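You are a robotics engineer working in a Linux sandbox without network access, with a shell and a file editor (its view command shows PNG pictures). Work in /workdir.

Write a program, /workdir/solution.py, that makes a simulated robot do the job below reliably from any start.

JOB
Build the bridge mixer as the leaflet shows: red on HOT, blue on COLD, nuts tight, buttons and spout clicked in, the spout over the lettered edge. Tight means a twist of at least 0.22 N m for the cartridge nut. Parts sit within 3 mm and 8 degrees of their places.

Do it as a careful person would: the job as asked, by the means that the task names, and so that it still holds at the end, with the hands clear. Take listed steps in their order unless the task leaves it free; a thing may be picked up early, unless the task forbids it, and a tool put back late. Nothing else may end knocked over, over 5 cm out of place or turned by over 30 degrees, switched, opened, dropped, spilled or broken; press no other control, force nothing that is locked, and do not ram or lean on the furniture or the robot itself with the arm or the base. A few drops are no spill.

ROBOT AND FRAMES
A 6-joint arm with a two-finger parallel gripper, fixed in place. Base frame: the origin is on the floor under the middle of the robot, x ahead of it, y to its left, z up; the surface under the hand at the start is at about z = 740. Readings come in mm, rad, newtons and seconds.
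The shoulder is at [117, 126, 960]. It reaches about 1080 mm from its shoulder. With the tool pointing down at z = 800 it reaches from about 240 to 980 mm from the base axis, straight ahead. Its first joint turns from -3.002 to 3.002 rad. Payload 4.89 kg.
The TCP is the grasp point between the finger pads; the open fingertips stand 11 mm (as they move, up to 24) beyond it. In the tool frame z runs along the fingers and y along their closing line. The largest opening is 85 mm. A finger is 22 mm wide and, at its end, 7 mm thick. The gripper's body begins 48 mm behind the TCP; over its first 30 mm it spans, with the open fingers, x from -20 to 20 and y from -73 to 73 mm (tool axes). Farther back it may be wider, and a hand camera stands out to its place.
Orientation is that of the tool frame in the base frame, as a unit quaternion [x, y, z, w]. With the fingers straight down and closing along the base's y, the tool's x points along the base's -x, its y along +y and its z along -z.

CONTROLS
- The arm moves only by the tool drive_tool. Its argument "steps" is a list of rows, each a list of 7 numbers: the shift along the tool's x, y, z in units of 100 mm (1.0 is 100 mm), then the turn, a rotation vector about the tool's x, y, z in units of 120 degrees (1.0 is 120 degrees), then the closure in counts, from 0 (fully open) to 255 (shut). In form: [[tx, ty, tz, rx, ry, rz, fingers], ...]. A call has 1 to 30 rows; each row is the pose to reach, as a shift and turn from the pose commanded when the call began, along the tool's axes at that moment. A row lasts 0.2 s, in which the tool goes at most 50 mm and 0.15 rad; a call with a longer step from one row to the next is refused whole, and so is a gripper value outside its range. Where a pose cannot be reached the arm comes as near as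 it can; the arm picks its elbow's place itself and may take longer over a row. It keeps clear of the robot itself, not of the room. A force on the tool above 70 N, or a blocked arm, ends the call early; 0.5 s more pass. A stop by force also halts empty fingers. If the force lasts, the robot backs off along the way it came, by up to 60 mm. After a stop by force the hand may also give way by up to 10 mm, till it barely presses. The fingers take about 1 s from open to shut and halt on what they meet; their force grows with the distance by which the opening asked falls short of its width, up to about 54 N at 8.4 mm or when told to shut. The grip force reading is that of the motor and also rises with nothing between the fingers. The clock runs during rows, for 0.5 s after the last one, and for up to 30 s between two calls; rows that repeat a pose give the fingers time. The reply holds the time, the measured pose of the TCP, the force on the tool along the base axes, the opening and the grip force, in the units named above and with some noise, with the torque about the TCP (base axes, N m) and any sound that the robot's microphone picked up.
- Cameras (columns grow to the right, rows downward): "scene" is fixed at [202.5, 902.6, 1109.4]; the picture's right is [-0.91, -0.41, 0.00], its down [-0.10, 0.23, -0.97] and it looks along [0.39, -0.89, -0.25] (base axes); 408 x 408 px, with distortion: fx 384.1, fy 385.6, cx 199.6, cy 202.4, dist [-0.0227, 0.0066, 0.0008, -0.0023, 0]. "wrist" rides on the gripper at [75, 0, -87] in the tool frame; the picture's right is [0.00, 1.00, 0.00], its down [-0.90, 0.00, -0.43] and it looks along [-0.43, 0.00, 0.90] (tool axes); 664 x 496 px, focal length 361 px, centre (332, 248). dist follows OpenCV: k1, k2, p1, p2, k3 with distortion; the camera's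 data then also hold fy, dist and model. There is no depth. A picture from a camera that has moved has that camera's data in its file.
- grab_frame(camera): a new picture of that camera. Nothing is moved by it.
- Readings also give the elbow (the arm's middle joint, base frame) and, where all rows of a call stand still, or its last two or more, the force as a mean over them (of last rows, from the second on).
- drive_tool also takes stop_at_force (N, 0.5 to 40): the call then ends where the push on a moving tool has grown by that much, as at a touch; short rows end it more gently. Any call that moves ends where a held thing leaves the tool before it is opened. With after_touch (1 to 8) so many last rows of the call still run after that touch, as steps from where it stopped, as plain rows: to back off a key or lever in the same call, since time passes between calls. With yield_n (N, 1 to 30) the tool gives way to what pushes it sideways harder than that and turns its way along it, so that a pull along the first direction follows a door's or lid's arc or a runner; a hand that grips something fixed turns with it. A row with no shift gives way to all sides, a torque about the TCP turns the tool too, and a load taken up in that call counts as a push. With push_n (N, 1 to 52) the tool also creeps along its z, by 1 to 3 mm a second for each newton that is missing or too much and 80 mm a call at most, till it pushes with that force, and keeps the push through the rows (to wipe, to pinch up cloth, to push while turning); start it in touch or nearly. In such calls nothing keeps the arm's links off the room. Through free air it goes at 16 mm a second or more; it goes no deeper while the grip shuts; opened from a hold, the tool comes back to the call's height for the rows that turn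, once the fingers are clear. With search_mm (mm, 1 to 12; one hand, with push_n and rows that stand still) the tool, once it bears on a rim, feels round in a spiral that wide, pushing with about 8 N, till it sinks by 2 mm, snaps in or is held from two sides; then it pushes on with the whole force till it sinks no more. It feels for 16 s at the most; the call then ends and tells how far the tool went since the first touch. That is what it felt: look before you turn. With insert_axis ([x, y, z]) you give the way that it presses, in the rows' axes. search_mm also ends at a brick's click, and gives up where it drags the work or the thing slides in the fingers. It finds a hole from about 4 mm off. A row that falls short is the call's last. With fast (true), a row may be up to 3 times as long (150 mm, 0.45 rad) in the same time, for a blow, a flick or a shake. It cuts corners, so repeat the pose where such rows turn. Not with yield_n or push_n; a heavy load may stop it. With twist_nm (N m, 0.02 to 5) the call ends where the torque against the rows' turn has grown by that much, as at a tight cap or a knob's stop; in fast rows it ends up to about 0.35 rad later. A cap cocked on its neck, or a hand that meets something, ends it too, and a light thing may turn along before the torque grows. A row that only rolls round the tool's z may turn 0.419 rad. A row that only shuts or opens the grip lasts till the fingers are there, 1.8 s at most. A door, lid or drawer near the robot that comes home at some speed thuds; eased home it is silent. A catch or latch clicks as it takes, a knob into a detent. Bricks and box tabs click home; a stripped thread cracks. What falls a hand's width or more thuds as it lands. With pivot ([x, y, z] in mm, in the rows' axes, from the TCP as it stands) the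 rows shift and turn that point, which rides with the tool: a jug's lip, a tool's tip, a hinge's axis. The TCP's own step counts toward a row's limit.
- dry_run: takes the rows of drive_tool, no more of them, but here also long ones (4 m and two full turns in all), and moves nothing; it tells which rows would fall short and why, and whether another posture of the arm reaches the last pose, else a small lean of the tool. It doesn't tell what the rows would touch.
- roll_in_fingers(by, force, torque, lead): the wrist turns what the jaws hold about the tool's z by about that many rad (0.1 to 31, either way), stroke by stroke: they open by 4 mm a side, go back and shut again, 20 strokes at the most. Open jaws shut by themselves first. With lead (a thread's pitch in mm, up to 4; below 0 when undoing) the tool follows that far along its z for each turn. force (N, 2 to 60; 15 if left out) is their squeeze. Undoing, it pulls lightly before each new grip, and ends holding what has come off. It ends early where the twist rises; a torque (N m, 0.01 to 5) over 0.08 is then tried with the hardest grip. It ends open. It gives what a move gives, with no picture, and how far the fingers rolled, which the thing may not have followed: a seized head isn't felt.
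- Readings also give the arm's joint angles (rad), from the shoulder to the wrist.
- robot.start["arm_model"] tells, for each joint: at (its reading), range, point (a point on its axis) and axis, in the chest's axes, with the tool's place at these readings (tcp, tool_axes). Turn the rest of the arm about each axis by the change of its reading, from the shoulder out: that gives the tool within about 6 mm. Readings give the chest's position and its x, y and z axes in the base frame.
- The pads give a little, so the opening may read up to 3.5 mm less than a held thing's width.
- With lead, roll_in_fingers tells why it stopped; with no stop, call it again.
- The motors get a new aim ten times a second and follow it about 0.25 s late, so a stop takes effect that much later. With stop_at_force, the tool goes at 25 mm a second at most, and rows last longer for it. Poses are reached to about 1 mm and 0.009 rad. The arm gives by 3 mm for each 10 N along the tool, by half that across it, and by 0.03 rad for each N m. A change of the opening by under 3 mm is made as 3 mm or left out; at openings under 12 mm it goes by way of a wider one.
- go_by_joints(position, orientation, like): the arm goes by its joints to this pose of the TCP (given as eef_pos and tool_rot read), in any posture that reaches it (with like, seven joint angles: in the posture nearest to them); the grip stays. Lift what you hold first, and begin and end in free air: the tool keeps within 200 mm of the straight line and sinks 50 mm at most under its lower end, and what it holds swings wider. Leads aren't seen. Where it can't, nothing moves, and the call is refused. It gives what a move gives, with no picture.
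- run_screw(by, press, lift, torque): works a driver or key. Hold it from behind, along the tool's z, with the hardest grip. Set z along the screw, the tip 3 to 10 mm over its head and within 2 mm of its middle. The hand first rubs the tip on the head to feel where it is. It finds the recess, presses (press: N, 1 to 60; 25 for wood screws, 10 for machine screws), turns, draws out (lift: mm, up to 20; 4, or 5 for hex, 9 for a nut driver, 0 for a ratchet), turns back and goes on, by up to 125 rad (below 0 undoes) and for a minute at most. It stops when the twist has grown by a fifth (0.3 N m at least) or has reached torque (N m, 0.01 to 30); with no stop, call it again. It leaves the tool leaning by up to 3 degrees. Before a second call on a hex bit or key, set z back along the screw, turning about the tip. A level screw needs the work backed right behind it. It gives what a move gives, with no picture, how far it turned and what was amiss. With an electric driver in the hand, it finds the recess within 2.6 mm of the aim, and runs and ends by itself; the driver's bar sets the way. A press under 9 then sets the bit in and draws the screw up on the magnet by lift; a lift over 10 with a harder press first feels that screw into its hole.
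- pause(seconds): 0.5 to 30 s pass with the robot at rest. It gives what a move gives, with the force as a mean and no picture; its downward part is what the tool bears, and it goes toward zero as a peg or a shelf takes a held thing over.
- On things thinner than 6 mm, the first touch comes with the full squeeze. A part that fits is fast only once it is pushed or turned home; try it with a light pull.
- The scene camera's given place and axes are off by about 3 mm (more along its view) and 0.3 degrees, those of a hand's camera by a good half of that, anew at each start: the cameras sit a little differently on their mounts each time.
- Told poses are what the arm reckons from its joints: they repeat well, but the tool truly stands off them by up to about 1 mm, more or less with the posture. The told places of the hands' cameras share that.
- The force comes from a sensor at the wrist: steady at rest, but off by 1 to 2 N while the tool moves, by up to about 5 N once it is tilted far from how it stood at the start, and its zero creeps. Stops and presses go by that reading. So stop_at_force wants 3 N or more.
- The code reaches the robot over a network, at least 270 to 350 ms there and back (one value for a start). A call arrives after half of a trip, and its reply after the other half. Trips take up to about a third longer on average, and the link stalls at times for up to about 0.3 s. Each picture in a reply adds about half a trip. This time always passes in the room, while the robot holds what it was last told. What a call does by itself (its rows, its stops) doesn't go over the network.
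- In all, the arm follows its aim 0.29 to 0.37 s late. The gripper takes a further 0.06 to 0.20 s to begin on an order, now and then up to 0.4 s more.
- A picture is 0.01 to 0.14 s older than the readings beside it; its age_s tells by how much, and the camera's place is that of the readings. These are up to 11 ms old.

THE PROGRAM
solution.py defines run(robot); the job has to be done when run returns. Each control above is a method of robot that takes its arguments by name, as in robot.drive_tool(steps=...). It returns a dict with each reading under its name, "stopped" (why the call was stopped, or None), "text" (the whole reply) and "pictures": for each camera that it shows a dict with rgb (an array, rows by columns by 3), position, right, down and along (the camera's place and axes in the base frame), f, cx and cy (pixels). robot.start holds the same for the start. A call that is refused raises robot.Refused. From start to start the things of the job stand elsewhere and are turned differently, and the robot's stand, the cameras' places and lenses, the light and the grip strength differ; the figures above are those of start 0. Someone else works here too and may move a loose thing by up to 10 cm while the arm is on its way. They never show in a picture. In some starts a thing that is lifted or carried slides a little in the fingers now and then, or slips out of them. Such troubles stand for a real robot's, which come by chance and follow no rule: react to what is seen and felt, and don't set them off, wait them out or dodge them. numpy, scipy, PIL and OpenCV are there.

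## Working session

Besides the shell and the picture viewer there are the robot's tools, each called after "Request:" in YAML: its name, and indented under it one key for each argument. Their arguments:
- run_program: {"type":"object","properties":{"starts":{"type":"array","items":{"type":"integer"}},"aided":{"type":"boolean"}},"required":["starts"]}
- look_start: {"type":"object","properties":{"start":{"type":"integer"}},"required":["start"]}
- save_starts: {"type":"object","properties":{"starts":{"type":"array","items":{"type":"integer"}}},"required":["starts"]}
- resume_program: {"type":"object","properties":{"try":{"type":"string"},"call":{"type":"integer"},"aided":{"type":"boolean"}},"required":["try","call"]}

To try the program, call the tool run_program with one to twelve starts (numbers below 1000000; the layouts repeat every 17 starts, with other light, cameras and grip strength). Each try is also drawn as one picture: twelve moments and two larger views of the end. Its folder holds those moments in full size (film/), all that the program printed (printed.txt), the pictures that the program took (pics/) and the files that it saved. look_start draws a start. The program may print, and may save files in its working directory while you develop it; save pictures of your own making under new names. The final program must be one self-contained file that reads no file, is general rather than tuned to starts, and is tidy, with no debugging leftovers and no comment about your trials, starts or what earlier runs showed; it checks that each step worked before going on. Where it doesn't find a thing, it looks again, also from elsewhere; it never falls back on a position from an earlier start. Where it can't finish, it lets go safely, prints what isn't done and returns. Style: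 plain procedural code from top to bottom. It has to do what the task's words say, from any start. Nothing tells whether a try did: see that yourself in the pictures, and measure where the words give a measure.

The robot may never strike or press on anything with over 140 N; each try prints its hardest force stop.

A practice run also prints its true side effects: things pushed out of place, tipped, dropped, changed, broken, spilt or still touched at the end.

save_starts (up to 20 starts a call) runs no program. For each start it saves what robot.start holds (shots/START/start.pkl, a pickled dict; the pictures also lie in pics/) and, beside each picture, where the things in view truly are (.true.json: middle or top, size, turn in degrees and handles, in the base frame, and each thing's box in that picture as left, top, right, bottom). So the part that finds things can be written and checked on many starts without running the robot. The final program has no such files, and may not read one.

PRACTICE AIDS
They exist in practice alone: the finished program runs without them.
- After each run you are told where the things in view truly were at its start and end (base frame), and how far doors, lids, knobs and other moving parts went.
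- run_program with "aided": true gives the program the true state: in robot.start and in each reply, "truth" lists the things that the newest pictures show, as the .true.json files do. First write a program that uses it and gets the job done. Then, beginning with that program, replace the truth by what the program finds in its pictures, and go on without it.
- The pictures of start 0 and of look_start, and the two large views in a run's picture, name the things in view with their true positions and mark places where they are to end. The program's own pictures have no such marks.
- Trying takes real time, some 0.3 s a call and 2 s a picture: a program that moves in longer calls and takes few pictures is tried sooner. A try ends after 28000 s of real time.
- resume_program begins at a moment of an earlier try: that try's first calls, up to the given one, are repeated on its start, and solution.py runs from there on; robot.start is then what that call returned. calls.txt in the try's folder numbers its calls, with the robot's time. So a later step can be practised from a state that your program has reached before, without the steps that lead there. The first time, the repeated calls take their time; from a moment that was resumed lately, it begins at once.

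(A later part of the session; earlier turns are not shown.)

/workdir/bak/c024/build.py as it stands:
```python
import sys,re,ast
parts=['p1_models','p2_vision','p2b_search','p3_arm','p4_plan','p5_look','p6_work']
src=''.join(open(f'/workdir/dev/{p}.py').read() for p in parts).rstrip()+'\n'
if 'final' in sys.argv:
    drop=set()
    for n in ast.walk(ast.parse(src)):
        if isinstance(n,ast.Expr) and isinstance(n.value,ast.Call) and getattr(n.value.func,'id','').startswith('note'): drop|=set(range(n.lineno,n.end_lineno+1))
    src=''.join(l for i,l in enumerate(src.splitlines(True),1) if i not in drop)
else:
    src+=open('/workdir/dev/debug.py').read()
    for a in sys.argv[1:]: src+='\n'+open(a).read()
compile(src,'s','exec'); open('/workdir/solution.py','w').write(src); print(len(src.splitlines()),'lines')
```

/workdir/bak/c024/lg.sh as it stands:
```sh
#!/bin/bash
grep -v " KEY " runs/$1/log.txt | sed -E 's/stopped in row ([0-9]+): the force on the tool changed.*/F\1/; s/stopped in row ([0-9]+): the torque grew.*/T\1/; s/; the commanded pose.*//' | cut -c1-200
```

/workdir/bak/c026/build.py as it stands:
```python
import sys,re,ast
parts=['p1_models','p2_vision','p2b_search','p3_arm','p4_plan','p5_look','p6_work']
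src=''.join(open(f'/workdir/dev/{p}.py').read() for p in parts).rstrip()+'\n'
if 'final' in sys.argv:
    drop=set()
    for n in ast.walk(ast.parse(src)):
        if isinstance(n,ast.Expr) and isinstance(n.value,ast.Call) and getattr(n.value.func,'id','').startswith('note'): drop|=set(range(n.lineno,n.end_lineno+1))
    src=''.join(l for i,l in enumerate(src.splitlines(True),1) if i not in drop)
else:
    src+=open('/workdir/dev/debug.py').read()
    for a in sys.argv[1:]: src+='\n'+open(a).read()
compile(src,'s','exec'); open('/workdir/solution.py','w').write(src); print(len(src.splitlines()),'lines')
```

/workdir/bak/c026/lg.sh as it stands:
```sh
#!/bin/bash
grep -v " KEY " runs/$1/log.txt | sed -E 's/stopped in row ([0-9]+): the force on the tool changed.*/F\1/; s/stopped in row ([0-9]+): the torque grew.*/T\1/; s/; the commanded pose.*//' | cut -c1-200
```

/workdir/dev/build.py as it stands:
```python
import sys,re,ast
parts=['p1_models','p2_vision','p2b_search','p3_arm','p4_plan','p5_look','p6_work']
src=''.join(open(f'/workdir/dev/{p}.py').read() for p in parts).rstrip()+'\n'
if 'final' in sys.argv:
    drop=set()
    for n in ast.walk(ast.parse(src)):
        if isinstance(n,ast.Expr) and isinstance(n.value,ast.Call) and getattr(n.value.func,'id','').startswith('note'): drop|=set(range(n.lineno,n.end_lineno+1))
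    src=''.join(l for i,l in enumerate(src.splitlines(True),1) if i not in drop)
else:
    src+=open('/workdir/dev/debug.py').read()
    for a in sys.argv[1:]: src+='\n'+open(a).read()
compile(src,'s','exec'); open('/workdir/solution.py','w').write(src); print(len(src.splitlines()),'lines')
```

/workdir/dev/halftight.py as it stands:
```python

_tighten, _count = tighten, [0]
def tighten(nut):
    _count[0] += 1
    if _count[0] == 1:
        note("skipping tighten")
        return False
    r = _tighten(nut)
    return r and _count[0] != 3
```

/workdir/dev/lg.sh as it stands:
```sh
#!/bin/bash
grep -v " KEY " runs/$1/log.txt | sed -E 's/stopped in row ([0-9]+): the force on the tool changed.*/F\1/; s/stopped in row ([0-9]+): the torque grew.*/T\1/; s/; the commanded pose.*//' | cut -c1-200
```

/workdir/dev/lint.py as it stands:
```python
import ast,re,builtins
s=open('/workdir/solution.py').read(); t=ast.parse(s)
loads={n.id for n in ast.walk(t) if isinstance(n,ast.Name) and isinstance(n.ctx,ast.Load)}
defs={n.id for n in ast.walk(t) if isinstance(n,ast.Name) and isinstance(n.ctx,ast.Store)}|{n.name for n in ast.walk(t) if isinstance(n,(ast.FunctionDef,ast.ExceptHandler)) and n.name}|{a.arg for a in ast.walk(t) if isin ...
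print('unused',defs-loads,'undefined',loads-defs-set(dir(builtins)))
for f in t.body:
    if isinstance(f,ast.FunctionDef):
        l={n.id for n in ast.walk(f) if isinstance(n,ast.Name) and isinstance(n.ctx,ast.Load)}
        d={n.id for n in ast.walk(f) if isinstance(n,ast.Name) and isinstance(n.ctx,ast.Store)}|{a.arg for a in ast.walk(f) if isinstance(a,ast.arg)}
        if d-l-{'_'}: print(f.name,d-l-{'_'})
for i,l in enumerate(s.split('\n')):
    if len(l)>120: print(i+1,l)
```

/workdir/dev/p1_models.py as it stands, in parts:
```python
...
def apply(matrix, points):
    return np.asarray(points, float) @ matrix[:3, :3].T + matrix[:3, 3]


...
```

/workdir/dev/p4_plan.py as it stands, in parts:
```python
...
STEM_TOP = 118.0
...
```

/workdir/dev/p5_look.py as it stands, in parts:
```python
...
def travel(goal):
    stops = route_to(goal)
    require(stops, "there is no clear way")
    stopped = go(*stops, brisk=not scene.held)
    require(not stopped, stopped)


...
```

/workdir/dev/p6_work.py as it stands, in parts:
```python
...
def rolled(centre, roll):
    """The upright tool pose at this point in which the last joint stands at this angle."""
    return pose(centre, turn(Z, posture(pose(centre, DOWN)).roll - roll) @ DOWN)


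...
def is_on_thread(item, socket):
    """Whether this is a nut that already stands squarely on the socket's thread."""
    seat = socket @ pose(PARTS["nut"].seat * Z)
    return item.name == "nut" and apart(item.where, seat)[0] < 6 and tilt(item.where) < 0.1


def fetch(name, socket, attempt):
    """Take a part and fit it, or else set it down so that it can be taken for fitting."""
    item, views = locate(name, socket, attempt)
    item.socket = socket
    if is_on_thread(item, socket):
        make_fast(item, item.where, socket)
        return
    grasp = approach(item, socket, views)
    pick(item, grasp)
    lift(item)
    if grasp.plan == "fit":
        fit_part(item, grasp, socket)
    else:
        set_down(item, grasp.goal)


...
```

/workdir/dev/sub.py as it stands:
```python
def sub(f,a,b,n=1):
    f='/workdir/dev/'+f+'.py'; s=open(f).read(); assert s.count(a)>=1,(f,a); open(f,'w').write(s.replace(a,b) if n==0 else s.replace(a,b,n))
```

Request:
run_program:
  starts: [79]
  aided: true

```text
start 79: the program ran to its end; ended at 512 s after 263 calls; force stops 0; side effects: none; picture: runs/032_start79/film.png
truly, at the start (base frame, mm): red cartridge middle [688.0, -356.0, 775.0], turned -54.0 degrees; tap shroud middle [675.0, 323.0, 762.0], turned -144.0 degrees; cross handle middle [909.0, 260.0, 761.0], turned 163.0 degrees; blue cartridge middle [914.0, 124.0, 787.0], turned -55.0 degrees; tap shroud middle [985.0, -142.0, 769.0], turned 51.0 degrees; cross handle middle [838.0, -369.0, 753.0], turned 103.0 degrees; flow limiter middle [896.0, -368.0, 748.0], turned -4.0 degrees; spout ring middle [954.0, 334.0, 756.0], turned 95.0 degrees; lift rod middle [985.0, -215.0, 793.0], turned -90.0 degrees; cartridge nut middle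 [657.0, -91.0, 748.0], turned 70.0 degrees; red button middle [933.0, -234.0, 758.0], turned 77.0 degrees; cartridge nut middle [659.0, -281.0, 748.0], turned -164.0 degrees; blue button middle [946.0, 41.0, 758.0], turned -45.0 degrees; swan-neck spout middle [1050.0, 308.0, 754.0], turned 134.0 degrees; mixer base middle [810.0, -15.0, 789.0], turned -90.0 degrees
truly, at the end (base frame, mm): red cartridge middle [810.0, 64.0, 835.0], turned -91.0 degrees; tap shroud middle [675.0, 323.0, 762.0], turned -144.0 degrees; cross handle middle [909.0, 260.0, 761.0], turned 163.0 degrees; blue cartridge middle [810.0, -93.0, 835.0], turned -90.0 degrees; tap shroud middle [985.0, -142.0, 769.0], turned 51.0 degrees; cross handle middle [838.0, -369.0, 752.0], turned 103.0 degrees; spout ring middle [954.0, 334.0, 756.0], turned 95.0 degrees; lift rod middle [985.0, -215.0, 793.0], turned -90.0 degrees; cartridge nut middle [810.0, 63.0, 828.0], turned 88.0 degrees; red button middle [933.0, -234.0, 758.0], turned 77.0 degrees; cartridge nut middle [659.0, -281.0, 748.0], turned -164.0 degrees; blue button middle [946.0, 41.0, 758.0], turned -45.0 degrees; swan-neck spout middle [1050.0, 308.0, 754.0], turned 134.0 degrees; mixer base middle [810.0, -15.0, 789.0], turned -90.0 degrees; mixer board middle [860.0, -15.0, 758.0], turned -90.0 degrees; mixer leaflet middle [1144.0, -17.0, 873.0], turned -92.0 degrees
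nut: it does not sit in its place
nut: it does not sit in its place
nut: it does not sit in its place
nut: it does not sit in its place
nut: it does not sit in its place
nut: it does not sit in its place
nut: it does not sit in its place
nut: it does not sit in its place
nut: it does not sit in its place
nut: it does not sit in its place
nut: it does not sit in its place
nut: it does not sit in its place
nut: it does not sit in its place
Not done: nut, nut, shroud, shroud, handle, handle, red button, blue button, limiter, ring, lift rod, spout
```

```bash
cd /workdir && bash dev/lg.sh 032_start79 | sed -n '/skipping/,$p' | head -60; sed -n 1,60p dev/debug.py
```

```text
 215 p39 skipping tighten
 215 p40 base shift (-0.3 0.0 -0.0) 0.69
 215 p40 sits nut 0.76 (0.3 -0.1 4.2) 0.19 0.00 moved (0.3 0.6 -0.1) ERR(-0.3 0.6 -0.8) tilt 0/0
 222 p42 base shift (-0.1 0.1 -0.0) 0.70
 222 p42 sits nut 0.75 (-0.1 -0.2 5.3) 0.24 0.00 moved (0.1 0.6 0.9) ERR(-0.5 0.6 0.2) tilt 0/0
 222 p42 TROUBLE it does not sit in its place
 225 p43 follow 0.69 0.68 (-0.0 0.0 0.0) 2
 233 p45 inspect nut 0.76 0.14 0.76 moved (-0.0 0.1 -0.9) ERR(-0.5 0.7 -0.7) tilt 0/0
 239 p46 base shift (-0.3 0.0 0.0) 0.69
 239 p46 sits nut 0.78 (0.3 -0.1 4.2) 0.24 0.00 moved (0.2 -0.0 -0.1) ERR(-0.3 0.7 -0.8) tilt 0/0
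 245 p48 base shift (-0.1 0.1 -0.0) 0.69
 245 p48 sits nut 0.78 (0.1 -0.1 4.4) 0.29 0.00 moved (0.2 -0.0 0.0) ERR(-0.4 0.7 -0.6) tilt 0/0
 245 p48 TROUBLE it does not sit in its place
 249 p49 follow 0.69 0.65 (-0.3 0.1 0.0) 2
 256 p51 inspect nut 0.79 0.19 0.79 moved (-0.0 0.0 -0.0) ERR(-0.4 0.7 -0.7) tilt 0/0
 262 p52 base shift (-0.2 0.0 -0.0) 0.68
 262 p52 sits nut 0.80 (0.3 -0.1 4.2) 0.21 0.00 moved (0.2 -0.0 -0.2) ERR(-0.2 0.7 -0.9) tilt 0/0
 268 p54 base shift (-0.1 0.1 -0.0) 0.69
 268 p54 sits nut 0.78 (0.1 -0.1 4.4) 0.33 0.00 moved (0.1 -0.0 0.1) ERR(-0.3 0.7 -0.6) tilt 0/0
 268 p54 TROUBLE it does not sit in its place
 273 p55 follow 0.69 0.69 (0.0 -0.0 0.0) 2
 280 p57 inspect nut 0.78 0.14 0.78 moved (-0.2 -0.1 0.0) ERR(-0.6 0.6 -0.6) tilt 0/0
 287 p58 base shift (-0.2 -0.1 0.0) 0.69
 287 p58 sits nut 0.78 (0.4 -0.0 4.2) 0.18 0.00 moved (0.4 -0.0 -0.2) ERR(-0.2 0.6 -0.8) tilt 0/0
 294 p60 base shift (-0.1 0.1 -0.0) 0.65
 294 p60 sits nut 0.73 (0.1 -0.1 4.3) 0.24 0.00 moved (0.2 0.1 -0.1) ERR(-0.3 0.7 -0.7) tilt 0/0
 294 p60 TROUBLE it does not sit in its place
 298 p61 follow 0.67 0.66 (-0.1 -0.0 0.0) 2
 305 p63 inspect nut 0.78 0.32 0.78 moved (0.0 0.0 0.1) ERR(-0.3 0.7 -0.6) tilt 0/0
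 311 p64 base shift (-0.3 -0.3 -0.0) 0.70
 311 p64 sits nut 0.77 (-0.3 -0.1 5.8) 0.19 0.00 moved (-0.6 -0.4 1.3) ERR(-0.9 0.3 0.7) tilt 0/0
 317 p66 base shift (-0.2 -0.2 -0.0) 0.65
 317 p66 sits nut 0.75 (0.2 -0.0 4.1) 0.27 0.00 moved (-0.1 -0.1 -0.3) ERR(-0.4 0.6 -0.9) tilt 0/0
 317 p66 TROUBLE it does not sit in its place
 321 p67 follow 0.70 0.69 (-0.1 -0.1 -0.0) 2
 328 p69 inspect nut 0.74 0.17 0.74 moved (-0.0 -0.0 0.1) ERR(-0.4 0.5 -0.9) tilt 0/0
 334 p70 base shift (-0.3 -0.1 0.0) 0.70
 334 p70 sits nut 0.79 (0.4 -0.1 4.3) 0.14 0.00 moved (0.2 0.0 0.1) ERR(-0.2 0.5 -0.8) tilt 0/0
 340 p72 base shift (-0.1 -0.1 -0.0) 0.70
 340 p72 sits nut 0.76 (0.1 -0.1 4.4) 0.29 0.00 moved (0.0 0.1 0.2) ERR(-0.3 0.6 -0.6) tilt 0/0
 340 p72 TROUBLE it does not sit in its place
 344 p73 follow 0.70 0.66 (-0.3 -0.0 -0.0) 2
 351 p75 inspect nut 0.78 0.15 0.78 moved (-0.0 0.1 0.1) ERR(-0.4 0.7 -0.5) tilt 0/0
 357 p76 base shift (-0.5 -0.0 0.0) 0.70
 357 p76 sits nut 0.78 (0.4 -0.0 4.2) 0.18 0.00 moved (-0.0 -0.1 -0.3) ERR(-0.4 0.7 -0.8) tilt 0/0
 364 p78 base shift (-0.2 -0.0 -0.0) 0.64
 364 p78 sits nut 0.78 (0.2 -0.1 4.1) 0.10 0.00 moved (0.1 -0.1 -0.4) ERR(-0.3 0.6 -0.9) tilt 0/0
 364 p78 TROUBLE it does not sit in its place
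 368 p79 follow 0.70 0.66 (-0.3 -0.1 -0.0) 2
 375 p81 inspect nut 0.77 0.14 0.77 moved (-0.2 0.1 0.3) ERR(-0.5 0.8 -0.6) tilt 0/0
 380 p82 base shift (-0.3 -0.1 0.0) 0.69
 380 p82 sits nut 0.76 (0.3 -0.0 4.2) 0.20 0.00 moved (0.2 -0.1 -0.2) ERR(-0.3 0.6 -0.8) tilt 0/0
 387 p84 base shift (-0.1 0.0 -0.0) 0.69
 387 p84 sits nut 0.77 (0.0 -0.1 4.5) 0.32 0.00 moved (0.1 -0.1 0.1) ERR(-0.4 0.7 -0.5) tilt 0/0
 387 p84 TROUBLE it does not sit in its place
 391 p85 follow 0.69 0.69 (0.1 0.1 0.0) 2
 398 p87 inspect nut 0.79 0.13 0.79 moved (0.1 0.2 -0.1) ERR(-0.3 0.8 -0.6) tilt 0/0
 403 p88 base shift (-0.6 0.1 -0.0) 0.70
 403 p88 sits nut 0.76 (0.3 -0.1 4.2) 0.18 0.00 moved (-0.2 -0.1 -0.2) ERR(-0.5 0.7 -0.8) tilt 0/0
 410 p90 base shift (-0.3 0.1 -0.0) 0.67


import pickle, time
DBG = SimpleNamespace(pics=[], truth=[], t0=time.time(), log=open('log.txt', 'w'), seen=set())
TRUE_NAME = {'nut': 'cartridge nut', 'shroud': 'tap shroud', 'handle': 'cross handle', 'limiter': 'flow limiter', 'ring': 'spout ring', 'spout': 'swan-neck spout'}


def fmt(x):
    if isinstance(x, (float, np.floating)): return '%.2f' % x
    if isinstance(x, np.ndarray): return '(' + ' '.join('%.1f' % v for v in x.ravel()) + ')'
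    return str(x).replace('\n', '|')[:400]


def note(*words):
    DBG.log.write('%4d p%d ' % (arm.reply['clock'], len(DBG.pics)) + ' '.join(map(fmt, words)) + '\n'); DBG.log.flush()


def note_reply(options):
    known = ('clock', 'eef', 'tool_rot', 'contact', 'torque', 'grip_w', 'finger_f', 'joint', 'elbow', 'chest', 'mean force', 'stopped in row', 'joints allow')
    extra = [l for l in arm.reply['text'].split('\n') if not l.startswith(known)]
    if extra: note('TEXT', extra)
    if arm.reply['stopped'] and not {'stop_at_force', 'twist_nm'} & set(options): note('STOP', arm.reply['stopped'], arm.tool[:3, 3])


_start_arm = start_arm
class _Tap:
    def __init__(self, robot): self.robot = robot
    def __getattr__(self, name): return getattr(self.robot, name)
    def grab_frame(self, **k):
        DBG.frame = self.robot.grab_frame(**k); return DBG.frame
def start_arm(robot): _start_arm(_Tap(robot))


def note_picture(picture):
    reply = DBG.frame
    t = reply.get('truth'); t = t['things'] if isinstance(t, dict) else t
    DBG.truth = t or []
    state = {k: [(i.name, i.where, getattr(i, 'in_hand', None)) for i in getattr(scene, k)] for k in ('fixed', 'loose', 'fitted', 'held')}
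    DBG.pics.append(dict(meta={k: v for k, v in picture.items() if k != 'rgb'}, jpg=cv2.imencode('.png', picture['rgb'])[1], tool=arm.tool, width=arm.width,
                         mount=arm.mount_error, base=scene.base, state=state, truth=DBG.truth))
    pickle.dump(DBG.pics[-1], open('v%03d.pkl' % len(DBG.pics), 'wb')); DBG.pics[-1] = None


def true_error(item, where):
    mid = apply(where, item.model.middle)
    c = [t for t in DBG.truth if t['name'] == TRUE_NAME.get(item.name, item.name)]
    if not c: return ''
    t = min(c, key=lambda t: np.linalg.norm(mid - t['centre']))
    yaw = (np.degrees(np.arctan2(where[1, 0], where[0, 0])) - t['yaw'] + 45) % 90 - 45
    return 'ERR%s tilt %d/%d' % (fmt(mid - t['centre']), np.degrees(tilt(where)), t['tilt']) + (' yaw%+d' % yaw if item.name == 'handle' or 'cart' in item.name else '')


def note_fit(tag, item, where, *more):
    note(tag, item.name, *more, 'moved', apply(where, item.model.middle) - middle(item), true_error(item, where))


def note_hold(item, view, firm, slid, merit):
    def rel(w):
        return fmt((apply(w, item.model.middle) - middle(item)) @ arm.tool[:3, :3]) + fmt(np.degrees(rotvec(w[:3, :3] @ item.where[:3, :3].T)) @ arm.tool[:3, :3]) + ' q%.2f' % quality(item.model, w, [view])
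    note('hold w%.1f' % arm.width, 'q%.2f' % quality(item.model, item.where, [view]), true_error(item, item.where), 'firm', rel(firm), 'slid', rel(slid), 'SLID' * int(merit(slid) > merit(firm)))
```

```bash
cd /workdir && grep -n "STEM_TOP\b.*=\|BACK_OFF.*=" dev/p4_plan.py | head -3; cat > /tmp/e4.py <<'EOF'
exec(open('dev/sub.py').read())
P='p6_work'
sub(P,'''    if is_on_thread(item, socket):
''','''    if is_on_thread(item, socket):
        travel(rolled(apply(socket, (STEM_TOP + 35) * Z), 0))
''')
EOF
python3 /tmp/e4.py; python3 dev/build.py dev/halftight.py
```

```text
139:STEM_TOP = 118.0
141:BUTTON = part(*disc_holds(10.5, 13, (2.5,), dome=2.4), top=STEM_TOP, seat=112.5, push=12)
145:    "nut": part(*disc_holds(17, 16.2, (3, 6)), top=STEM_TOP, seat=63, release=67.5),
2093 lines
```

Request:
run_program:
  starts: [79]
  aided: true

```text
start 79: the program ran to its end; ended at 970 s after 457 calls; force stops 0; side effects: none; picture: runs/033_start79/film.png
truly, at the start (base frame, mm): red cartridge middle [688.0, -356.0, 775.0], turned -54.0 degrees; tap shroud middle [675.0, 323.0, 762.0], turned -144.0 degrees; cross handle middle [909.0, 260.0, 761.0], turned 163.0 degrees; blue cartridge middle [914.0, 124.0, 787.0], turned -55.0 degrees; tap shroud middle [985.0, -142.0, 769.0], turned 51.0 degrees; cross handle middle [838.0, -369.0, 753.0], turned 103.0 degrees; flow limiter middle [896.0, -368.0, 748.0], turned -4.0 degrees; spout ring middle [954.0, 334.0, 756.0], turned 95.0 degrees; lift rod middle [985.0, -215.0, 793.0], turned -90.0 degrees; cartridge nut middle [657.0, -91.0, 748.0], turned 70.0 degrees; red button middle [933.0, -234.0, 758.0], turned 77.0 degrees; cartridge nut middle [659.0, -281.0, 748.0], turned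 -164.0 degrees; blue button middle [946.0, 41.0, 758.0], turned -45.0 degrees; swan-neck spout middle [1050.0, 308.0, 754.0], turned 134.0 degrees; mixer base middle [810.0, -15.0, 789.0], turned -90.0 degrees
truly, at the end (base frame, mm): tap shroud middle [810.0, -93.0, 827.0], turned -139.0 degrees; cross handle middle [809.0, 64.0, 855.0], turned 90.0 degrees; tap shroud middle [809.0, 64.0, 827.0], turned 76.0 degrees; cross handle middle [810.0, -93.0, 855.0], turned 90.0 degrees; spout ring middle [809.0, -15.0, 818.0], turned 6.0 degrees; lift rod middle [844.0, -15.0, 815.0], turned -90.0 degrees; red button middle [810.0, 63.0, 871.0], turned 81.0 degrees; blue button middle [810.0, -93.0, 871.0], turned 48.0 degrees; swan-neck spout middle [773.0, -14.0, 870.0], turned -90.0 degrees; mixer base middle [810.0, -15.0, 789.0], turned -90.0 degrees; mixer board middle [860.0, -15.0, 758.0], turned -90.0 degrees; mixer leaflet middle [1144.0, -17.0, 873.0], turned -92.0 degrees
nut: it does not sit in its place
nut: it is not fast
blue button: the grasp missed
The mixer is built.
```

```bash
cd /workdir && bash dev/lg.sh 033_start79 | grep -n "stroke\|TROUBLE\|TEXT\|=====" | head -60; bash dev/lg.sh 033_start79 | grep -B14 -A3 "grasp missed"
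```

```text
17: 155 p30 ===== done red cartridge
31: 187 p35 ===== done blue cartridge
48: 226 p42 TROUBLE it does not sit in its place
51: 255 p45 stroke 2 5.91 0.05 (-0.2 -0.3 -1.2) 19.50 None
52: 269 p45 stroke 1 5.90 0.02 (0.2 -0.3 -1.7) 24.90 None
53: 283 p45 stroke 0 5.89 0.03 (0.3 -0.1 -3.5) 30.00 None
54: 299 p45 stroke 0 1.29 0.54 (0.5 0.5 -1.0) 54.70 None
57: 302 p46 ===== done nut
69: 350 p50 stroke 2 5.90 0.03 (0.6 0.0 -1.3) 26.10 None
70: 362 p50 stroke 1 5.90 0.04 (-0.1 0.0 -2.6) 25.10 None
71: 377 p50 stroke 0 5.89 0.04 (-0.2 0.1 -3.2) 20.40 None
72: 393 p50 stroke 0 1.37 0.42 (0.3 -0.1 -1.6) 55.10 None
75: 396 p51 TROUBLE it is not fast
78: 421 p54 stroke 0 0.04 -0.02 (0.1 -0.1 -0.2) 24.20 T2
79: 431 p54 stroke 0 0.34 0.45 (0.3 -0.3 -0.3) 54.50 None
82: 434 p55 ===== done nut
96: 468 p60 ===== done shroud
110: 503 p65 ===== done shroud
124: 537 p70 ===== done handle
147: 600 p79 ===== done handle
158: 629 p83 TEXT ['heard: snap']
162: 631 p84 ===== done red button
170: 664 p91 TROUBLE the grasp missed
183: 712 p96 TEXT ['heard: snap']
187: 716 p97 ===== done blue button
200: 753 p102 ===== done limiter
223: 817 p111 ===== done ring
237: 852 p116 ===== done lift rod
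260: 951 p125 TEXT ['heard: snap']
262: 958 p125 TEXT ['out of reach, approached as far as the arm can: row 2 (row 2: joint 3 at its end (1 is at the shoulder); short by 5.0 mm and 0.0 rad)']
266: 964 p127 ===== done spout
 623 p83 base shift (-0.5 0.2 0.0) 0.70
 626 p83 above (0.1 -0.5 0.2)
 629 p83 TEXT ['heard: snap']
 629 p83 lowered 0.14 (0.0 -0.5) (1.6 -0.2 1.5) F1
 631 p84 base shift (-0.6 0.5 0.0) 0.72
 631 p84 sits red button 0.51 (-0.0 -0.2 -0.0) 0.08 0.00 moved (-0.2 0.5 -0.2) ERR(-0.9 1.0 -0.2) tilt 0/0
 631 p84 ===== done red button
 638 p86 inspect blue button 0.81 0.81 0.81 moved (-0.3 0.2 0.3) ERR(-0.3 0.8 0.3) tilt 0/0
 638 p86 grasp direct w21 p0 l0 o16 (945.7 41.8 758.3)
 643 p87 by hand (-0.0 -0.1 0.0) 0.72 0.73
 643 p87 near blue button 0.73 0.77 moved (-0.0 -0.2 0.0) ERR(-0.3 0.7 0.3) tilt 0/0
 647 p87 in (0.5 0.2 0.3) None
 649 p87 width 0.00 21.00
 664 p91 stock missing [] real 868
 664 p91 TROUBLE the grasp missed
 667 p92 follow 0.72 0.61 (-0.6 0.2 0.0) 2
 675 p94 inspect blue button 0.77 0.74 0.77 moved (-0.3 -0.2 0.4) ERR(-0.3 0.6 0.3) tilt 0/0
 675 p94 grasp direct w21 p7 l7 o16 (888.7 57.6 758.3)
```

```bash
cd /workdir && mkdir -p bak/c033 && cp dev/p[1-6]*.py bak/c033/ && python3 dev/build.py final && python3 dev/lint.py
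```

```text
1972 lines
unused {'run', '_'} undefined set()
```

Request:
run_program:
  starts: [85,86,87,88,89,90,91,92,93,94,95,96]

```text
start 85: the program ran to its end; ended at 898 s after 406 calls; force stops 0; side effects: none; picture: runs/034_start85/film.png
truly, at the start (base frame, mm): red cartridge middle [442.0, -368.0, 753.0], turned -77.0 degrees; tap shroud middle [569.0, 367.0, 757.0], turned 4.0 degrees; cross handle middle [627.0, 250.0, 761.0], turned 105.0 degrees; blue cartridge middle [696.0, 7.0, 787.0], turned -146.0 degrees; tap shroud middle [738.0, -139.0, 769.0], turned 14.0 degrees; cross handle middle [631.0, -322.0, 761.0], turned 49.0 degrees; flow limiter middle [807.0, -318.0, 760.0], turned 23.0 degrees; spout ring middle [783.0, 235.0, 760.0], turned -14.0 degrees; lift rod middle [785.0, -215.0, 793.0], turned -90.0 degrees; cartridge nut middle [474.0, 194.0, 748.0], turned 165.0 degrees; cartridge nut middle [462.0, -165.0, 748.0], turned -135.0 degrees; blue button middle [788.0, 186.0, 758.0], turned 124.0 degrees; swan-neck spout middle [786.0, 366.0, 757.0], turned 63.0 degrees
truly, at the end (base frame, mm): tap shroud middle [609.0, -93.0, 827.0], turned -75.0 degrees; cross handle middle [610.0, 63.0, 855.0], turned 90.0 degrees; tap shroud middle [610.0, 63.0, 827.0], turned 32.0 degrees; cross handle middle [610.0, -93.0, 855.0], turned 90.0 degrees; spout ring middle [610.0, -15.0, 818.0], turned -145.0 degrees; lift rod middle [644.0, -15.0, 815.0], turned -90.0 degrees; red button middle [610.0, 63.0, 871.0], turned 98.0 degrees; blue button middle [610.0, -93.0, 871.0], turned 123.0 degrees; swan-neck spout middle [573.0, -15.0, 870.0], turned -90.0 degrees; mixer base middle [610.0, -15.0,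 789.0], turned -90.0 degrees; mixer board middle [660.0, -15.0, 758.0], turned -90.0 degrees; mixer leaflet middle [939.0, -41.0, 873.0], turned -88.0 degrees
shroud: the grasp missed
The mixer is built.

start 86: the program ran to its end; ended at 1195 s after 558 calls; force stops 0; side effects: none; picture: runs/034_start86/film.png
truly, at the start (base frame, mm): red cartridge middle [618.0, -317.0, 775.0], turned 173.0 degrees; tap shroud middle [636.0, 415.0, 757.0], turned -126.0 degrees; cross handle middle [740.0, 385.0, 757.0], turned -164.0 degrees; blue cartridge middle [749.0, 159.0, 787.0], turned 155.0 degrees; tap shroud middle [849.0, -14.0, 769.0], turned -111.0 degrees; cross handle middle [799.0, -319.0, 752.0], turned 35.0 degrees; flow limiter middle [660.0, -219.0, 760.0], turned 110.0 degrees; spout ring middle [852.0, 394.0, 748.0], turned -168.0 degrees; lift rod middle [835.0, -165.0, 793.0], turned -90.0 degrees; cartridge nut middle [537.0, 267.0, 755.0], turned -24.0 degrees; red button middle [784.0, -39.0, 758.0], turned -92.0 degrees; cartridge nut middle [539.0, -209.0, 755.0], turned 107.0 degrees; blue button middle [723.0, 223.0, 758.0], turned -34.0 degrees; swan-neck spout middle [838.0, 286.0, 819.0], turned 0.0 degrees; mixer base middle [660.0, 35.0, 789.0], turned -90.0 degrees; mixer board middle [710.0, 35.0, 758.0], turned -90.0 degrees
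truly, at the end (base frame, mm): tap shroud middle [660.0, -43.0, 827.0], turned 146.0 degrees; cross handle middle [660.0, 113.0, 855.0], turned -180.0 degrees; tap shroud middle [660.0, 114.0, 827.0], turned -107.0 degrees; cross handle middle [660.0, -43.0, 855.0], turned 0.0 degrees; spout ring middle [661.0, 34.0, 818.0], turned -148.0 degrees; lift rod middle [694.0, 35.0, 815.0], turned -90.0 degrees; red button middle [660.0, 113.0, 871.0], turned -86.0 degrees; blue button middle [660.0, -43.0, 871.0], turned -36.0 degrees; swan-neck spout middle [623.0, 35.0, 870.0], turned -91.0 degrees; mixer base middle [660.0, 35.0, 789.0], turned -90.0 degrees; mixer board middle [710.0, 35.0, 758.0], turned -90.0 degrees; mixer leaflet middle [993.0, 35.0, 873.0], turned -88.0 degrees
blue cartridge: it slipped out
blue cartridge: stopped in row 6: the held thing left the tool; the commanded pose is now the measured one
spout: it does not point over the lettered edge
spout: it has been moved
spout: it is not to be seen
The mixer is built.

start 87: the program ran to its end; ended at 834 s after 374 calls; force stops 0; side effects: none; picture: runs/034_start87/film.png
truly, at the start (base frame, mm): red cartridge middle [556.0, -80.0, 787.0], turned 149.0 degrees; tap shroud middle [571.0, 498.0, 763.0], turned -21.0 degrees; cross handle middle [705.0, 508.0, 749.0], turned -125.0 degrees; blue cartridge middle [744.0, 120.0, 787.0], turned 103.0 degrees; tap shroud middle [830.0, 72.0, 769.0], turned -13.0 degrees; cross handle middle [831.0, -124.0, 761.0], turned 154.0 degrees; flow limiter middle [772.0, -196.0, 760.0], turned -91.0 degrees; spout ring middle [762.0, 384.0, 760.0], turned -107.0 degrees; lift rod middle [835.0, -65.0, 793.0], turned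 -90.0 degrees; cartridge nut middle [559.0, 359.0, 760.0], turned 95.0 degrees; red button middle [801.0, -21.0, 758.0], turned 40.0 degrees; cartridge nut middle [526.0, 11.0, 748.0], turned -63.0 degrees; blue button middle [826.0, 306.0, 758.0], turned 71.0 degrees; swan-neck spout middle [829.0, 517.0, 757.0], turned 67.0 degrees
truly, at the end (base frame, mm): tap shroud middle [661.0, 57.0, 827.0], turned -28.0 degrees; cross handle middle [661.0, 213.0, 855.0], turned 180.0 degrees; tap shroud middle [660.0, 213.0, 827.0], turned -9.0 degrees; cross handle middle [660.0, 57.0, 855.0], turned 89.0 degrees; spout ring middle [661.0, 136.0, 818.0], turned -75.0 degrees; lift rod middle [694.0, 135.0, 815.0], turned -90.0 degrees; red button middle [660.0, 213.0, 871.0], turned 42.0 degrees; blue button middle [660.0, 57.0, 871.0], turned 72.0 degrees; swan-neck spout middle [624.0, 135.0, 870.0], turned -90.0 degrees; mixer base middle [660.0, 135.0, 789.0], turned -90.0 degrees; mixer board middle [710.0, 135.0, 758.0], turned -90.0 degrees; mixer leaflet middle [985.0, 126.0, 873.0], turned -90.0 degrees
The mixer is built.

start 88: the program ran to its end; ended at 803 s after 374 calls; force stops 0; side effects: none; picture: runs/034_start88/film.png
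truly, at the start (base frame, mm): red cartridge middle [633.0, -262.0, 775.0], turned 55.0 degrees; tap shroud middle [715.0, 472.0, 757.0], turned -93.0 degrees; cross handle middle [780.0, 331.0, 761.0], turned -69.0 degrees; blue cartridge middle [953.0, 69.0, 787.0], turned -118.0 degrees; tap shroud middle [932.0, -66.0, 769.0], turned -86.0 degrees; cross handle middle [965.0, -192.0, 761.0], turned -128.0 degrees; flow limiter middle [888.0, -231.0, 760.0], turned 31.0 degrees; spout ring middle [889.0, 344.0, 760.0], turned -65.0 degrees; lift rod middle [935.0, -115.0, 793.0], turned -90.0 degrees; cartridge nut middle [664.0, 313.0, 760.0], turned -178.0 degrees; red button middle [849.0, 214.0, 758.0], turned -170.0 degrees; cartridge nut middle [721.0, -150.0, 760.0], turned -73.0 degrees; blue button middle [885.0, 52.0, 758.0], turned -152.0 degrees; swan-neck spout middle [803.0, 441.0, 761.0], turned 96.0 degrees; mixer base middle [760.0, 85.0, 789.0], turned -90.0 degrees; mixer board middle [810.0, 85.0, 758.0], turned -90.0 degrees
truly, at the end (base frame, mm): tap shroud middle [760.0, 7.0, 827.0], turned -101.0 degrees; cross handle middle [760.0, 163.0, 855.0], turned -90.0 degrees; tap shroud middle [760.0, 162.0, 827.0], turned -47.0 degrees; cross handle middle [760.0, 7.0, 855.0], turned 180.0 degrees; spout ring middle [761.0, 85.0, 818.0], turned -137.0 degrees; lift rod middle [794.0, 85.0, 815.0], turned -89.0 degrees; red button middle [760.0, 163.0, 871.0], turned -172.0 degrees; blue button middle [760.0, 7.0, 871.0], turned -161.0 degrees; swan-neck spout middle [724.0, 85.0, 870.0], turned -90.0 degrees; mixer base middle [760.0, 85.0, 789.0], turned -90.0 degrees; mixer board middle [810.0, 85.0, 758.0], turned -90.0 degrees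; mixer leaflet middle [1095.0, 82.0, 873.0], turned -90.0 degrees
The mixer is built.

start 89: the program ran to its end; ended at 794 s after 361 calls; force stops 0; side effects: none; picture: runs/034_start89/film.png
truly, at the start (base frame, mm): red cartridge middle [627.0, -178.0, 787.0], turned -100.0 degrees; tap shroud middle [581.0, 252.0, 769.0], turned -80.0 degrees; cross handle middle [684.0, 357.0, 749.0], turned 3.0 degrees; blue cartridge middle [781.0, -19.0, 787.0], turned 129.0 degrees; tap shroud middle [758.0, -221.0, 769.0], turned -167.0 degrees; cross handle middle [800.0, -369.0, 752.0], turned 36.0 degrees; flow limiter middle [708.0, -281.0, 760.0], turned -166.0 degrees; spout ring middle [747.0, 334.0, 756.0], turned 73.0 degrees; lift rod middle [835.0, -215.0, 793.0], turned -90.0 degrees; cartridge nut middle [537.0, 150.0, 755.0], turned 89.0 degrees; red button middle [838.0, 105.0, 758.0], turned 0.0 degrees; cartridge nut middle [512.0, -221.0, 748.0], turned -67.0 degrees; blue button middle [751.0, 148.0, 758.0], turned -105.0 degrees; swan-neck spout middle [829.0, 348.0, 760.0], turned 100.0 degrees
truly, at the end (base frame, mm): tap shroud middle [660.0, 63.0, 827.0], turned -99.0 degrees; cross handle middle [660.0, 63.0, 855.0], turned 0.0 degrees; tap shroud middle [661.0, -93.0, 827.0], turned -132.0 degrees; cross handle middle [660.0, -93.0, 855.0], turned -1.0 degrees; spout ring middle [660.0, -15.0, 818.0], turned 108.0 degrees; lift rod middle [694.0, -15.0, 815.0], turned -90.0 degrees; red button middle [660.0, 63.0, 871.0], turned 1.0 degrees; blue button middle [660.0, -93.0, 871.0], turned -96.0 degrees; swan-neck spout middle [624.0, -15.0, 870.0], turned -89.0 degrees; mixer base middle [660.0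, -15.0, 789.0], turned -90.0 degrees; mixer board middle [710.0, -15.0, 758.0], turned -90.0 degrees; mixer leaflet middle [995.0, -7.0, 873.0], turned -91.0 degrees
The mixer is built.

start 90: the program ran to its end; ended at 1091 s after 510 calls; force stops 0; side effects: none; picture: runs/034_start90/film.png
truly, at the start (base frame, mm): red cartridge middle [595.0, -242.0, 753.0], turned -88.0 degrees; tap shroud middle [672.0, 350.0, 769.0], turned -166.0 degrees; cross handle middle [775.0, 448.0, 749.0], turned 135.0 degrees; blue cartridge middle [942.0, 242.0, 787.0], turned -40.0 degrees; tap shroud middle [785.0, -86.0, 769.0], turned 84.0 degrees; cross handle middle [896.0, -265.0, 757.0], turned -111.0 degrees; flow limiter middle [846.0, -183.0, 760.0], turned -18.0 degrees; spout ring middle [856.0, 391.0, 760.0], turned 87.0 degrees; lift rod middle [935.0, -115.0, 793.0], turned -90.0 degrees; cartridge nut middle [597.0, 202.0, 748.0], turned -106.0 degrees; red button middle [904.0, 124.0, 758.0], turned 136.0 degrees; cartridge nut middle [734.0, -268.0, 755.0], turned -149.0 degrees; blue button middle [932.0, 199.0, 758.0], turned 6.0 degrees; swan-neck spout middle [938.0, 336.0, 819.0], turned 0.0 degrees
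truly, at the end (base frame, mm): tap shroud middle [761.0, 164.0, 827.0], turned -179.0 degrees; cross handle middle [760.0, 164.0, 855.0], turned 90.0 degrees; tap shroud middle [761.0, 8.0, 827.0], turned 179.0 degrees; cross handle middle [760.0, 8.0, 855.0], turned 180.0 degrees; spout ring middle [760.0, 86.0, 818.0], turned 31.0 degrees; lift rod middle [794.0, 85.0, 815.0], turned -90.0 degrees; red button middle [760.0, 163.0, 871.0], turned 127.0 degrees; blue button middle [760.0, 8.0, 871.0], turned 0.0 degrees; swan-neck spout middle [724.0, 85.0, 870.0], turned -90.0 degrees; mixer base middle [760.0, 85.0, 789.0], turned -90.0 degrees; mixer board middle [810.0, 85.0, 758.0], turned -90.0 degrees; mixer leaflet middle [1090.0, 87.0, 873.0], turned -92.0 degrees
red cartridge: stopped in row 3: the held thing left the tool; the commanded pose is now the measured one
limiter: stopped in row 15: the held thing left the tool; the commanded pose is now the measured one
spout: it slid too far in the fingers
The mixer is built.

start 91: the program ran to its end; ended at 937 s after 424 calls; force stops 0; side effects: none; picture: runs/034_start91/film.png
truly, at the start (base frame, mm): red cartridge middle [619.0, -270.0, 787.0], turned 23.0 degrees; tap shroud middle [544.0, 387.0, 763.0], turned -16.0 degrees; cross handle middle [685.0, 347.0, 761.0], turned 24.0 degrees; blue cartridge middle [748.0, 54.0, 787.0], turned 159.0 degrees; tap shroud middle [773.0, -153.0, 769.0], turned -16.0 degrees; cross handle middle [698.0, -281.0, 761.0], turned 174.0 degrees; flow limiter middle [814.0, -237.0, 760.0], turned -18.0 degrees; spout ring middle [780.0, 263.0, 760.0], turned 171.0 degrees; lift rod middle [835.0, -165.0, 793.0], turned -90.0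 degrees; cartridge nut middle [530.0, 253.0, 757.0], turned -95.0 degrees; red button middle [798.0, 1.0, 758.0], turned 77.0 degrees; cartridge nut middle [590.0, -220.0, 760.0], turned -81.0 degrees; blue button middle [822.0, 175.0, 758.0], turned -16.0 degrees; swan-neck spout middle [865.0, 355.0, 758.0], turned 25.0 degrees; mixer base middle [660.0, 35.0, 789.0], turned -90.0 degrees; mixer board middle [710.0, 35.0, 758.0], turned -90.0 degrees
truly, at the end (base frame, mm): tap shroud middle [660.0, -43.0, 827.0], turned 30.0 degrees; cross handle middle [660.0, 113.0, 855.0], turned 0.0 degrees; tap shroud middle [659.0, 113.0, 827.0], turned -8.0 degrees; cross handle middle [660.0, -43.0, 855.0], turned 90.0 degrees; spout ring middle [660.0, 35.0, 818.0], turned 146.0 degrees; lift rod middle [694.0, 35.0, 815.0], turned -90.0 degrees; red button middle [660.0, 113.0, 871.0], turned 87.0 degrees; blue button middle [660.0, -43.0, 871.0], turned -15.0 degrees; swan-neck spout middle [623.0, 35.0, 870.0], turned -90.0 degrees; mixer base middle [660.0, 35.0, 789.0], turned -90.0 degrees; mixer board middle [710.0, 35.0, 758.0], turned -90.0 degrees; mixer leaflet middle [991.0, -1.0, 873.0], turned -88.0 degrees
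shroud: stopped in row 10: the held thing left the tool; the commanded pose is now the measured one
The mixer is built.

start 92: the program ran to its end; ended at 769 s after 369 calls; force stops 0; side effects: none; picture: runs/034_start92/film.png
truly, at the start (base frame, mm): red cartridge middle [603.0, -209.0, 775.0], turned 143.0 degrees; tap shroud middle [720.0, 440.0, 764.0], turned 159.0 degrees; cross handle middle [794.0, 351.0, 761.0], turned 160.0 degrees; blue cartridge middle [863.0, 131.0, 787.0], turned -48.0 degrees; tap shroud middle [940.0, -9.0, 769.0], turned -32.0 degrees; cross handle middle [803.0, -224.0, 761.0], turned -106.0 degrees; flow limiter middle [814.0, -148.0, 760.0], turned -172.0 degrees; spout ring middle [911.0, 332.0, 760.0], turned 1.0 degrees; lift rod middle [935.0, -115.0, 793.0], turned -90.0 degrees; cartridge nut middle [668.0, 245.0, 760.0], turned -137.0 degrees; red button middle [940.0, 83.0, 758.0], turned 83.0 degrees; cartridge nut middle [675.0, -263.0, 757.0], turned -115.0 degrees; blue button middle [930.0, 158.0, 758.0], turned -132.0 degrees; swan-neck spout middle [880.0, 446.0, 758.0], turned 91.0 degrees; mixer base middle [760.0, 85.0, 789.0], turned -90.0 degrees; mixer board middle [810.0, 85.0, 758.0], turned -90.0 degrees
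truly, at the end (base frame, mm): tap shroud middle [759.0, 7.0, 827.0], turned 85.0 degrees; cross handle middle [760.0, 163.0, 855.0], turned 90.0 degrees; tap shroud middle [760.0, 164.0, 827.0], turned -16.0 degrees; cross handle middle [760.0, 7.0, 855.0], turned -90.0 degrees; spout ring middle [760.0, 86.0, 818.0], turned 38.0 degrees; lift rod middle [794.0, 85.0, 815.0], turned 165.0 degrees; red button middle [760.0, 163.0, 871.0], turned 73.0 degrees; blue button middle [760.0, 7.0, 871.0], turned -136.0 degrees; swan-neck spout middle [723.0, 86.0, 870.0], turned -91.0 degrees; mixer base middle [760.0, 85.0, 789.0], turned -90.0 degrees; mixer board middle [810.0, 85.0, 758.0], turned -90.0 degrees; mixer leaflet middle [1091.0, 95.0, 873.0], turned -90.0 degrees
The mixer is built.

start 93: the program ran to its end; ended at 817 s after 371 calls; force stops 0; side effects: none; picture: runs/034_start93/film.png
truly, at the start (base frame, mm): red cartridge middle [626.0, -83.0, 787.0], turned -84.0 degrees; tap shroud middle [589.0, 409.0, 764.0], turned -83.0 degrees; cross handle middle [723.0, 397.0, 761.0], turned -160.0 degrees; blue cartridge middle [879.0, 199.0, 787.0], turned 60.0 degrees; tap shroud middle [815.0, 70.0, 769.0], turned 97.0 degrees; cross handle middle [780.0, -208.0, 761.0], turned 176.0 degrees; flow limiter middle [908.0, -198.0, 760.0], turned -174.0 degrees; spout ring middle [835.0, 387.0, 760.0], turned -99.0 degrees; lift rod middle [885.0, -115.0, 793.0], turned -90.0 degrees; cartridge nut middle [563.0, 244.0, 748.0], turned 131.0 degrees; red button middle [804.0, 175.0, 758.0], turned 118.0 degrees; cartridge nut middle [589.0, -149.0, 755.0], turned -120.0 degrees; blue button middle [844.0, 17.0, 758.0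], turned 137.0 degrees; swan-neck spout middle [903.0, 440.0, 758.0], turned -132.0 degrees; mixer base middle [710.0, 85.0, 789.0], turned -90.0 degrees; mixer board middle [760.0, 85.0, 758.0], turned -90.0 degrees
truly, at the end (base frame, mm): tap shroud middle [709.0, 6.0, 827.0], turned -91.0 degrees; cross handle middle [710.0, 163.0, 855.0], turned 180.0 degrees; tap shroud middle [709.0, 163.0, 827.0], turned 97.0 degrees; cross handle middle [710.0, 7.0, 855.0], turned 90.0 degrees; spout ring middle [709.0, 85.0, 818.0], turned -66.0 degrees; lift rod middle [744.0, 85.0, 815.0], turned -90.0 degrees; red button middle [710.0, 163.0, 871.0], turned 115.0 degrees; blue button middle [710.0, 7.0, 871.0], turned 144.0 degrees; swan-neck spout middle [673.0, 85.0, 870.0], turned -90.0 degrees; mixer base middle [710.0, 85.0, 789.0], turned -90.0 degrees; mixer board middle [760.0, 85.0, 758.0], turned -90.0 degrees; mixer leaflet middle [1045.0, 106.0, 873.0], turned -90.0 degrees
The mixer is built.

start 94: the program ran to its end; ended at 861 s after 407 calls; force stops 0; side effects: none; picture: runs/034_start94/film.png
truly, at the start (base frame, mm): red cartridge middle [670.0, -296.0, 787.0], turned 151.0 degrees; tap shroud middle [693.0, 364.0, 769.0], turned 84.0 degrees; cross handle middle [771.0, 365.0, 761.0], turned -74.0 degrees; blue cartridge middle [885.0, -16.0, 787.0], turned -127.0 degrees; tap shroud middle [932.0, 126.0, 769.0], turned 62.0 degrees; cross handle middle [785.0, -255.0, 761.0], turned -60.0 degrees; flow limiter middle [908.0, -241.0, 760.0], turned -176.0 degrees; spout ring middle [848.0, 406.0, 748.0], turned 111.0 degrees; lift rod middle [935.0, -165.0, 793.0], turned -90.0 degrees; cartridge nut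 middle [617.0, 184.0, 748.0], turned -101.0 degrees; red button middle [920.0, 39.0, 758.0], turned 100.0 degrees; cartridge nut middle [636.0, -156.0, 755.0], turned 168.0 degrees; blue button middle [826.0, 247.0, 758.0], turned 35.0 degrees; swan-neck spout middle [1014.0, 311.0, 759.0], turned 134.0 degrees
truly, at the end (base frame, mm): tap shroud middle [761.0, -43.0, 827.0], turned 59.0 degrees; cross handle middle [760.0, 113.0, 855.0], turned -90.0 degrees; tap shroud middle [759.0, 113.0, 827.0], turned 63.0 degrees; cross handle middle [760.0, -43.0, 855.0], turned -90.0 degrees; spout ring middle [760.0, 35.0, 818.0], turned -41.0 degrees; lift rod middle [794.0, 36.0, 815.0], turned -90.0 degrees; red button middle [760.0, 113.0, 871.0], turned 100.0 degrees; blue button middle [760.0, -43.0, 871.0], turned 8.0 degrees; swan-neck spout middle [723.0, 36.0, 870.0], turned -91.0 degrees; mixer base middle [760.0, 35.0, 789.0], turned -90.0 degrees; mixer board middle [810.0, 35.0, 758.0], turned -90.0 degrees; mixer leaflet middle [1085.0, 35.0, 873.0], turned -90.0 degrees
nut: the grasp missed
The mixer is built.

start 95: the program ran to its end; ended at 822 s after 393 calls; force stops 0; side effects: none; picture: runs/034_start95/film.png
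truly, at the start (base frame, mm): red cartridge middle [644.0, -101.0, 787.0], turned 9.0 degrees; tap shroud middle [574.0, 362.0, 769.0], turned -57.0 degrees; cross handle middle [724.0, 345.0, 761.0], turned -109.0 degrees; blue cartridge middle [772.0, 206.0, 787.0], turned -140.0 degrees; tap shroud middle [769.0, -33.0, 769.0], turned 177.0 degrees; cross handle middle [813.0, -198.0, 761.0], turned 177.0 degrees; flow limiter middle [888.0, -160.0, 748.0], turned -91.0 degrees; spout ring middle [787.0, 433.0, 756.0], turned -28.0 degrees; lift rod middle [835.0, -115.0, 793.0], turned -90.0 degrees; cartridge nut middle [504.0, 309.0, 748.0], turned -33.0 degrees; red button middle [801.0, 30.0, 758.0], turned -156.0 degrees; cartridge nut middle [596.0, -264.0, 756.0], turned 122.0 degrees; blue button middle [801.0, 308.0, 758.0], turned -5.0 degrees; swan-neck spout middle [671.0, 455.0, 760.0], turned 90.0 degrees; mixer base middle [660.0, 85.0, 789.0], turned -90.0 degrees
truly, at the end (base frame, mm): tap shroud middle [660.0, 164.0, 827.0], turned -64.0 degrees; cross handle middle [660.0, 163.0, 855.0], turned 180.0 degrees; tap shroud middle [660.0, 7.0, 827.0], turned 169.0 degrees; cross handle middle [660.0, 7.0, 855.0], turned 91.0 degrees; spout ring middle [659.0, 85.0, 818.0], turned -34.0 degrees; lift rod middle [694.0, 85.0, 815.0], turned -90.0 degrees; red button middle [660.0, 163.0, 871.0], turned 169.0 degrees; blue button middle [660.0, 7.0, 871.0], turned -50.0 degrees; swan-neck spout middle [623.0, 85.0, 870.0], turned -90.0 degrees; mixer base middle [660.0, 85.0, 789.0], turned -90.0 degrees; mixer board middle [710.0, 85.0, 758.0], turned -90.0 degrees; mixer leaflet middle [985.0, 85.0, 873.0], turned -90.0 degrees
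The mixer is built.

start 96: the program ran to its end; ended at 928 s after 417 calls; force stops 0; side effects: none; picture: runs/034_start96/film.png
truly, at the start (base frame, mm): red cartridge middle [688.0, -356.0, 775.0], turned -55.0 degrees; tap shroud middle [675.0, 323.0, 762.0], turned -144.0 degrees; cross handle middle [909.0, 260.0, 761.0], turned 163.0 degrees; blue cartridge middle [914.0, 124.0, 787.0], turned -55.0 degrees; tap shroud middle [985.0, -142.0, 769.0], turned 51.0 degrees; cross handle middle [837.0, -369.0, 753.0], turned 103.0 degrees; flow limiter middle [896.0, -368.0, 748.0], turned -4.0 degrees; spout ring middle [954.0, 334.0, 756.0], turned 95.0 degrees; lift rod middle [985.0, -215.0, 793.0], turned -90.0 degrees; cartridge nut middle [657.0, -91.0, 748.0], turned 70.0 degrees; red button middle [933.0, -234.0, 758.0], turned 77.0 degrees; cartridge nut middle [659.0, -281.0, 748.0], turned -164.0 degrees; blue button middle [946.0, 41.0, 758.0], turned -45.0 degrees; swan-neck spout middle [1050.0, 308.0, 754.0], turned 134.0 degrees; mixer base middle [810.0, -15.0, 789.0], turned -90.0 degrees; mixer board middle [860.0, -15.0, 758.0], turned -90.0 degrees
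truly, at the end (base frame, mm): tap shroud middle [810.0, -93.0, 827.0], turned -142.0 degrees; cross handle middle [810.0, 63.0, 855.0], turned 90.0 degrees; tap shroud middle [810.0, 63.0, 827.0], turned 89.0 degrees; cross handle middle [810.0, -93.0, 855.0], turned 90.0 degrees; spout ring middle [810.0, -15.0, 818.0], turned -23.0 degrees; lift rod middle [844.0, -15.0, 815.0], turned -90.0 degrees; red button middle [810.0, 63.0, 871.0], turned 82.0 degrees; blue button middle [810.0, -93.0, 871.0], turned -48.0 degrees; swan-neck spout middle [773.0, -15.0, 870.0], turned -90.0 degrees; mixer base middle [810.0, -15.0, 789.0], turned -90.0 degrees; mixer board middle [860.0, -15.0, 758.0], turned -90.0 degrees; mixer leaflet middle [1144.0, -18.0, 873.0], turned -92.0 degrees
The mixer is built.
```

```bash
cd /workdir && for d in runs/034_*; do cmp solution.py $d/solution.py || echo differs $d; done; grep -n -i "note\|debug\|truth\|open(\|pickle\|start [0-9]\|trial" solution.py; ls runs/034_start86/film runs/034_start86/pics | head -30; ls runs/034_start90/pics | wc -l
```

```text
599:        trial = nudged(best[1], step, apply(best[1], dice.choice(model.skin)[:3]))
600:        trial = refine(model, trial, views, (5, 4, 3, 2))
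601:        best = best_of([best, (quality(model, trial, views), trial)])
runs/034_start86/film:
00_0s.png
01_42s.png
02_81s.png
03_138s.png
04_206s.png
05_286s.png
06_398s.png
07_555s.png
08_765s.png
09_896s.png
10_1055s.png
11_1195s.png

runs/034_start86/pics:
000_scene.json
000_scene.png
000_wrist.json
000_wrist.png
002_wrist.json
002_wrist.png
005_wrist.json
005_wrist.png
007_wrist.json
007_wrist.png
010_wrist.json
010_wrist.png
012_wrist.json
012_wrist.png
015_wrist.json
316
```

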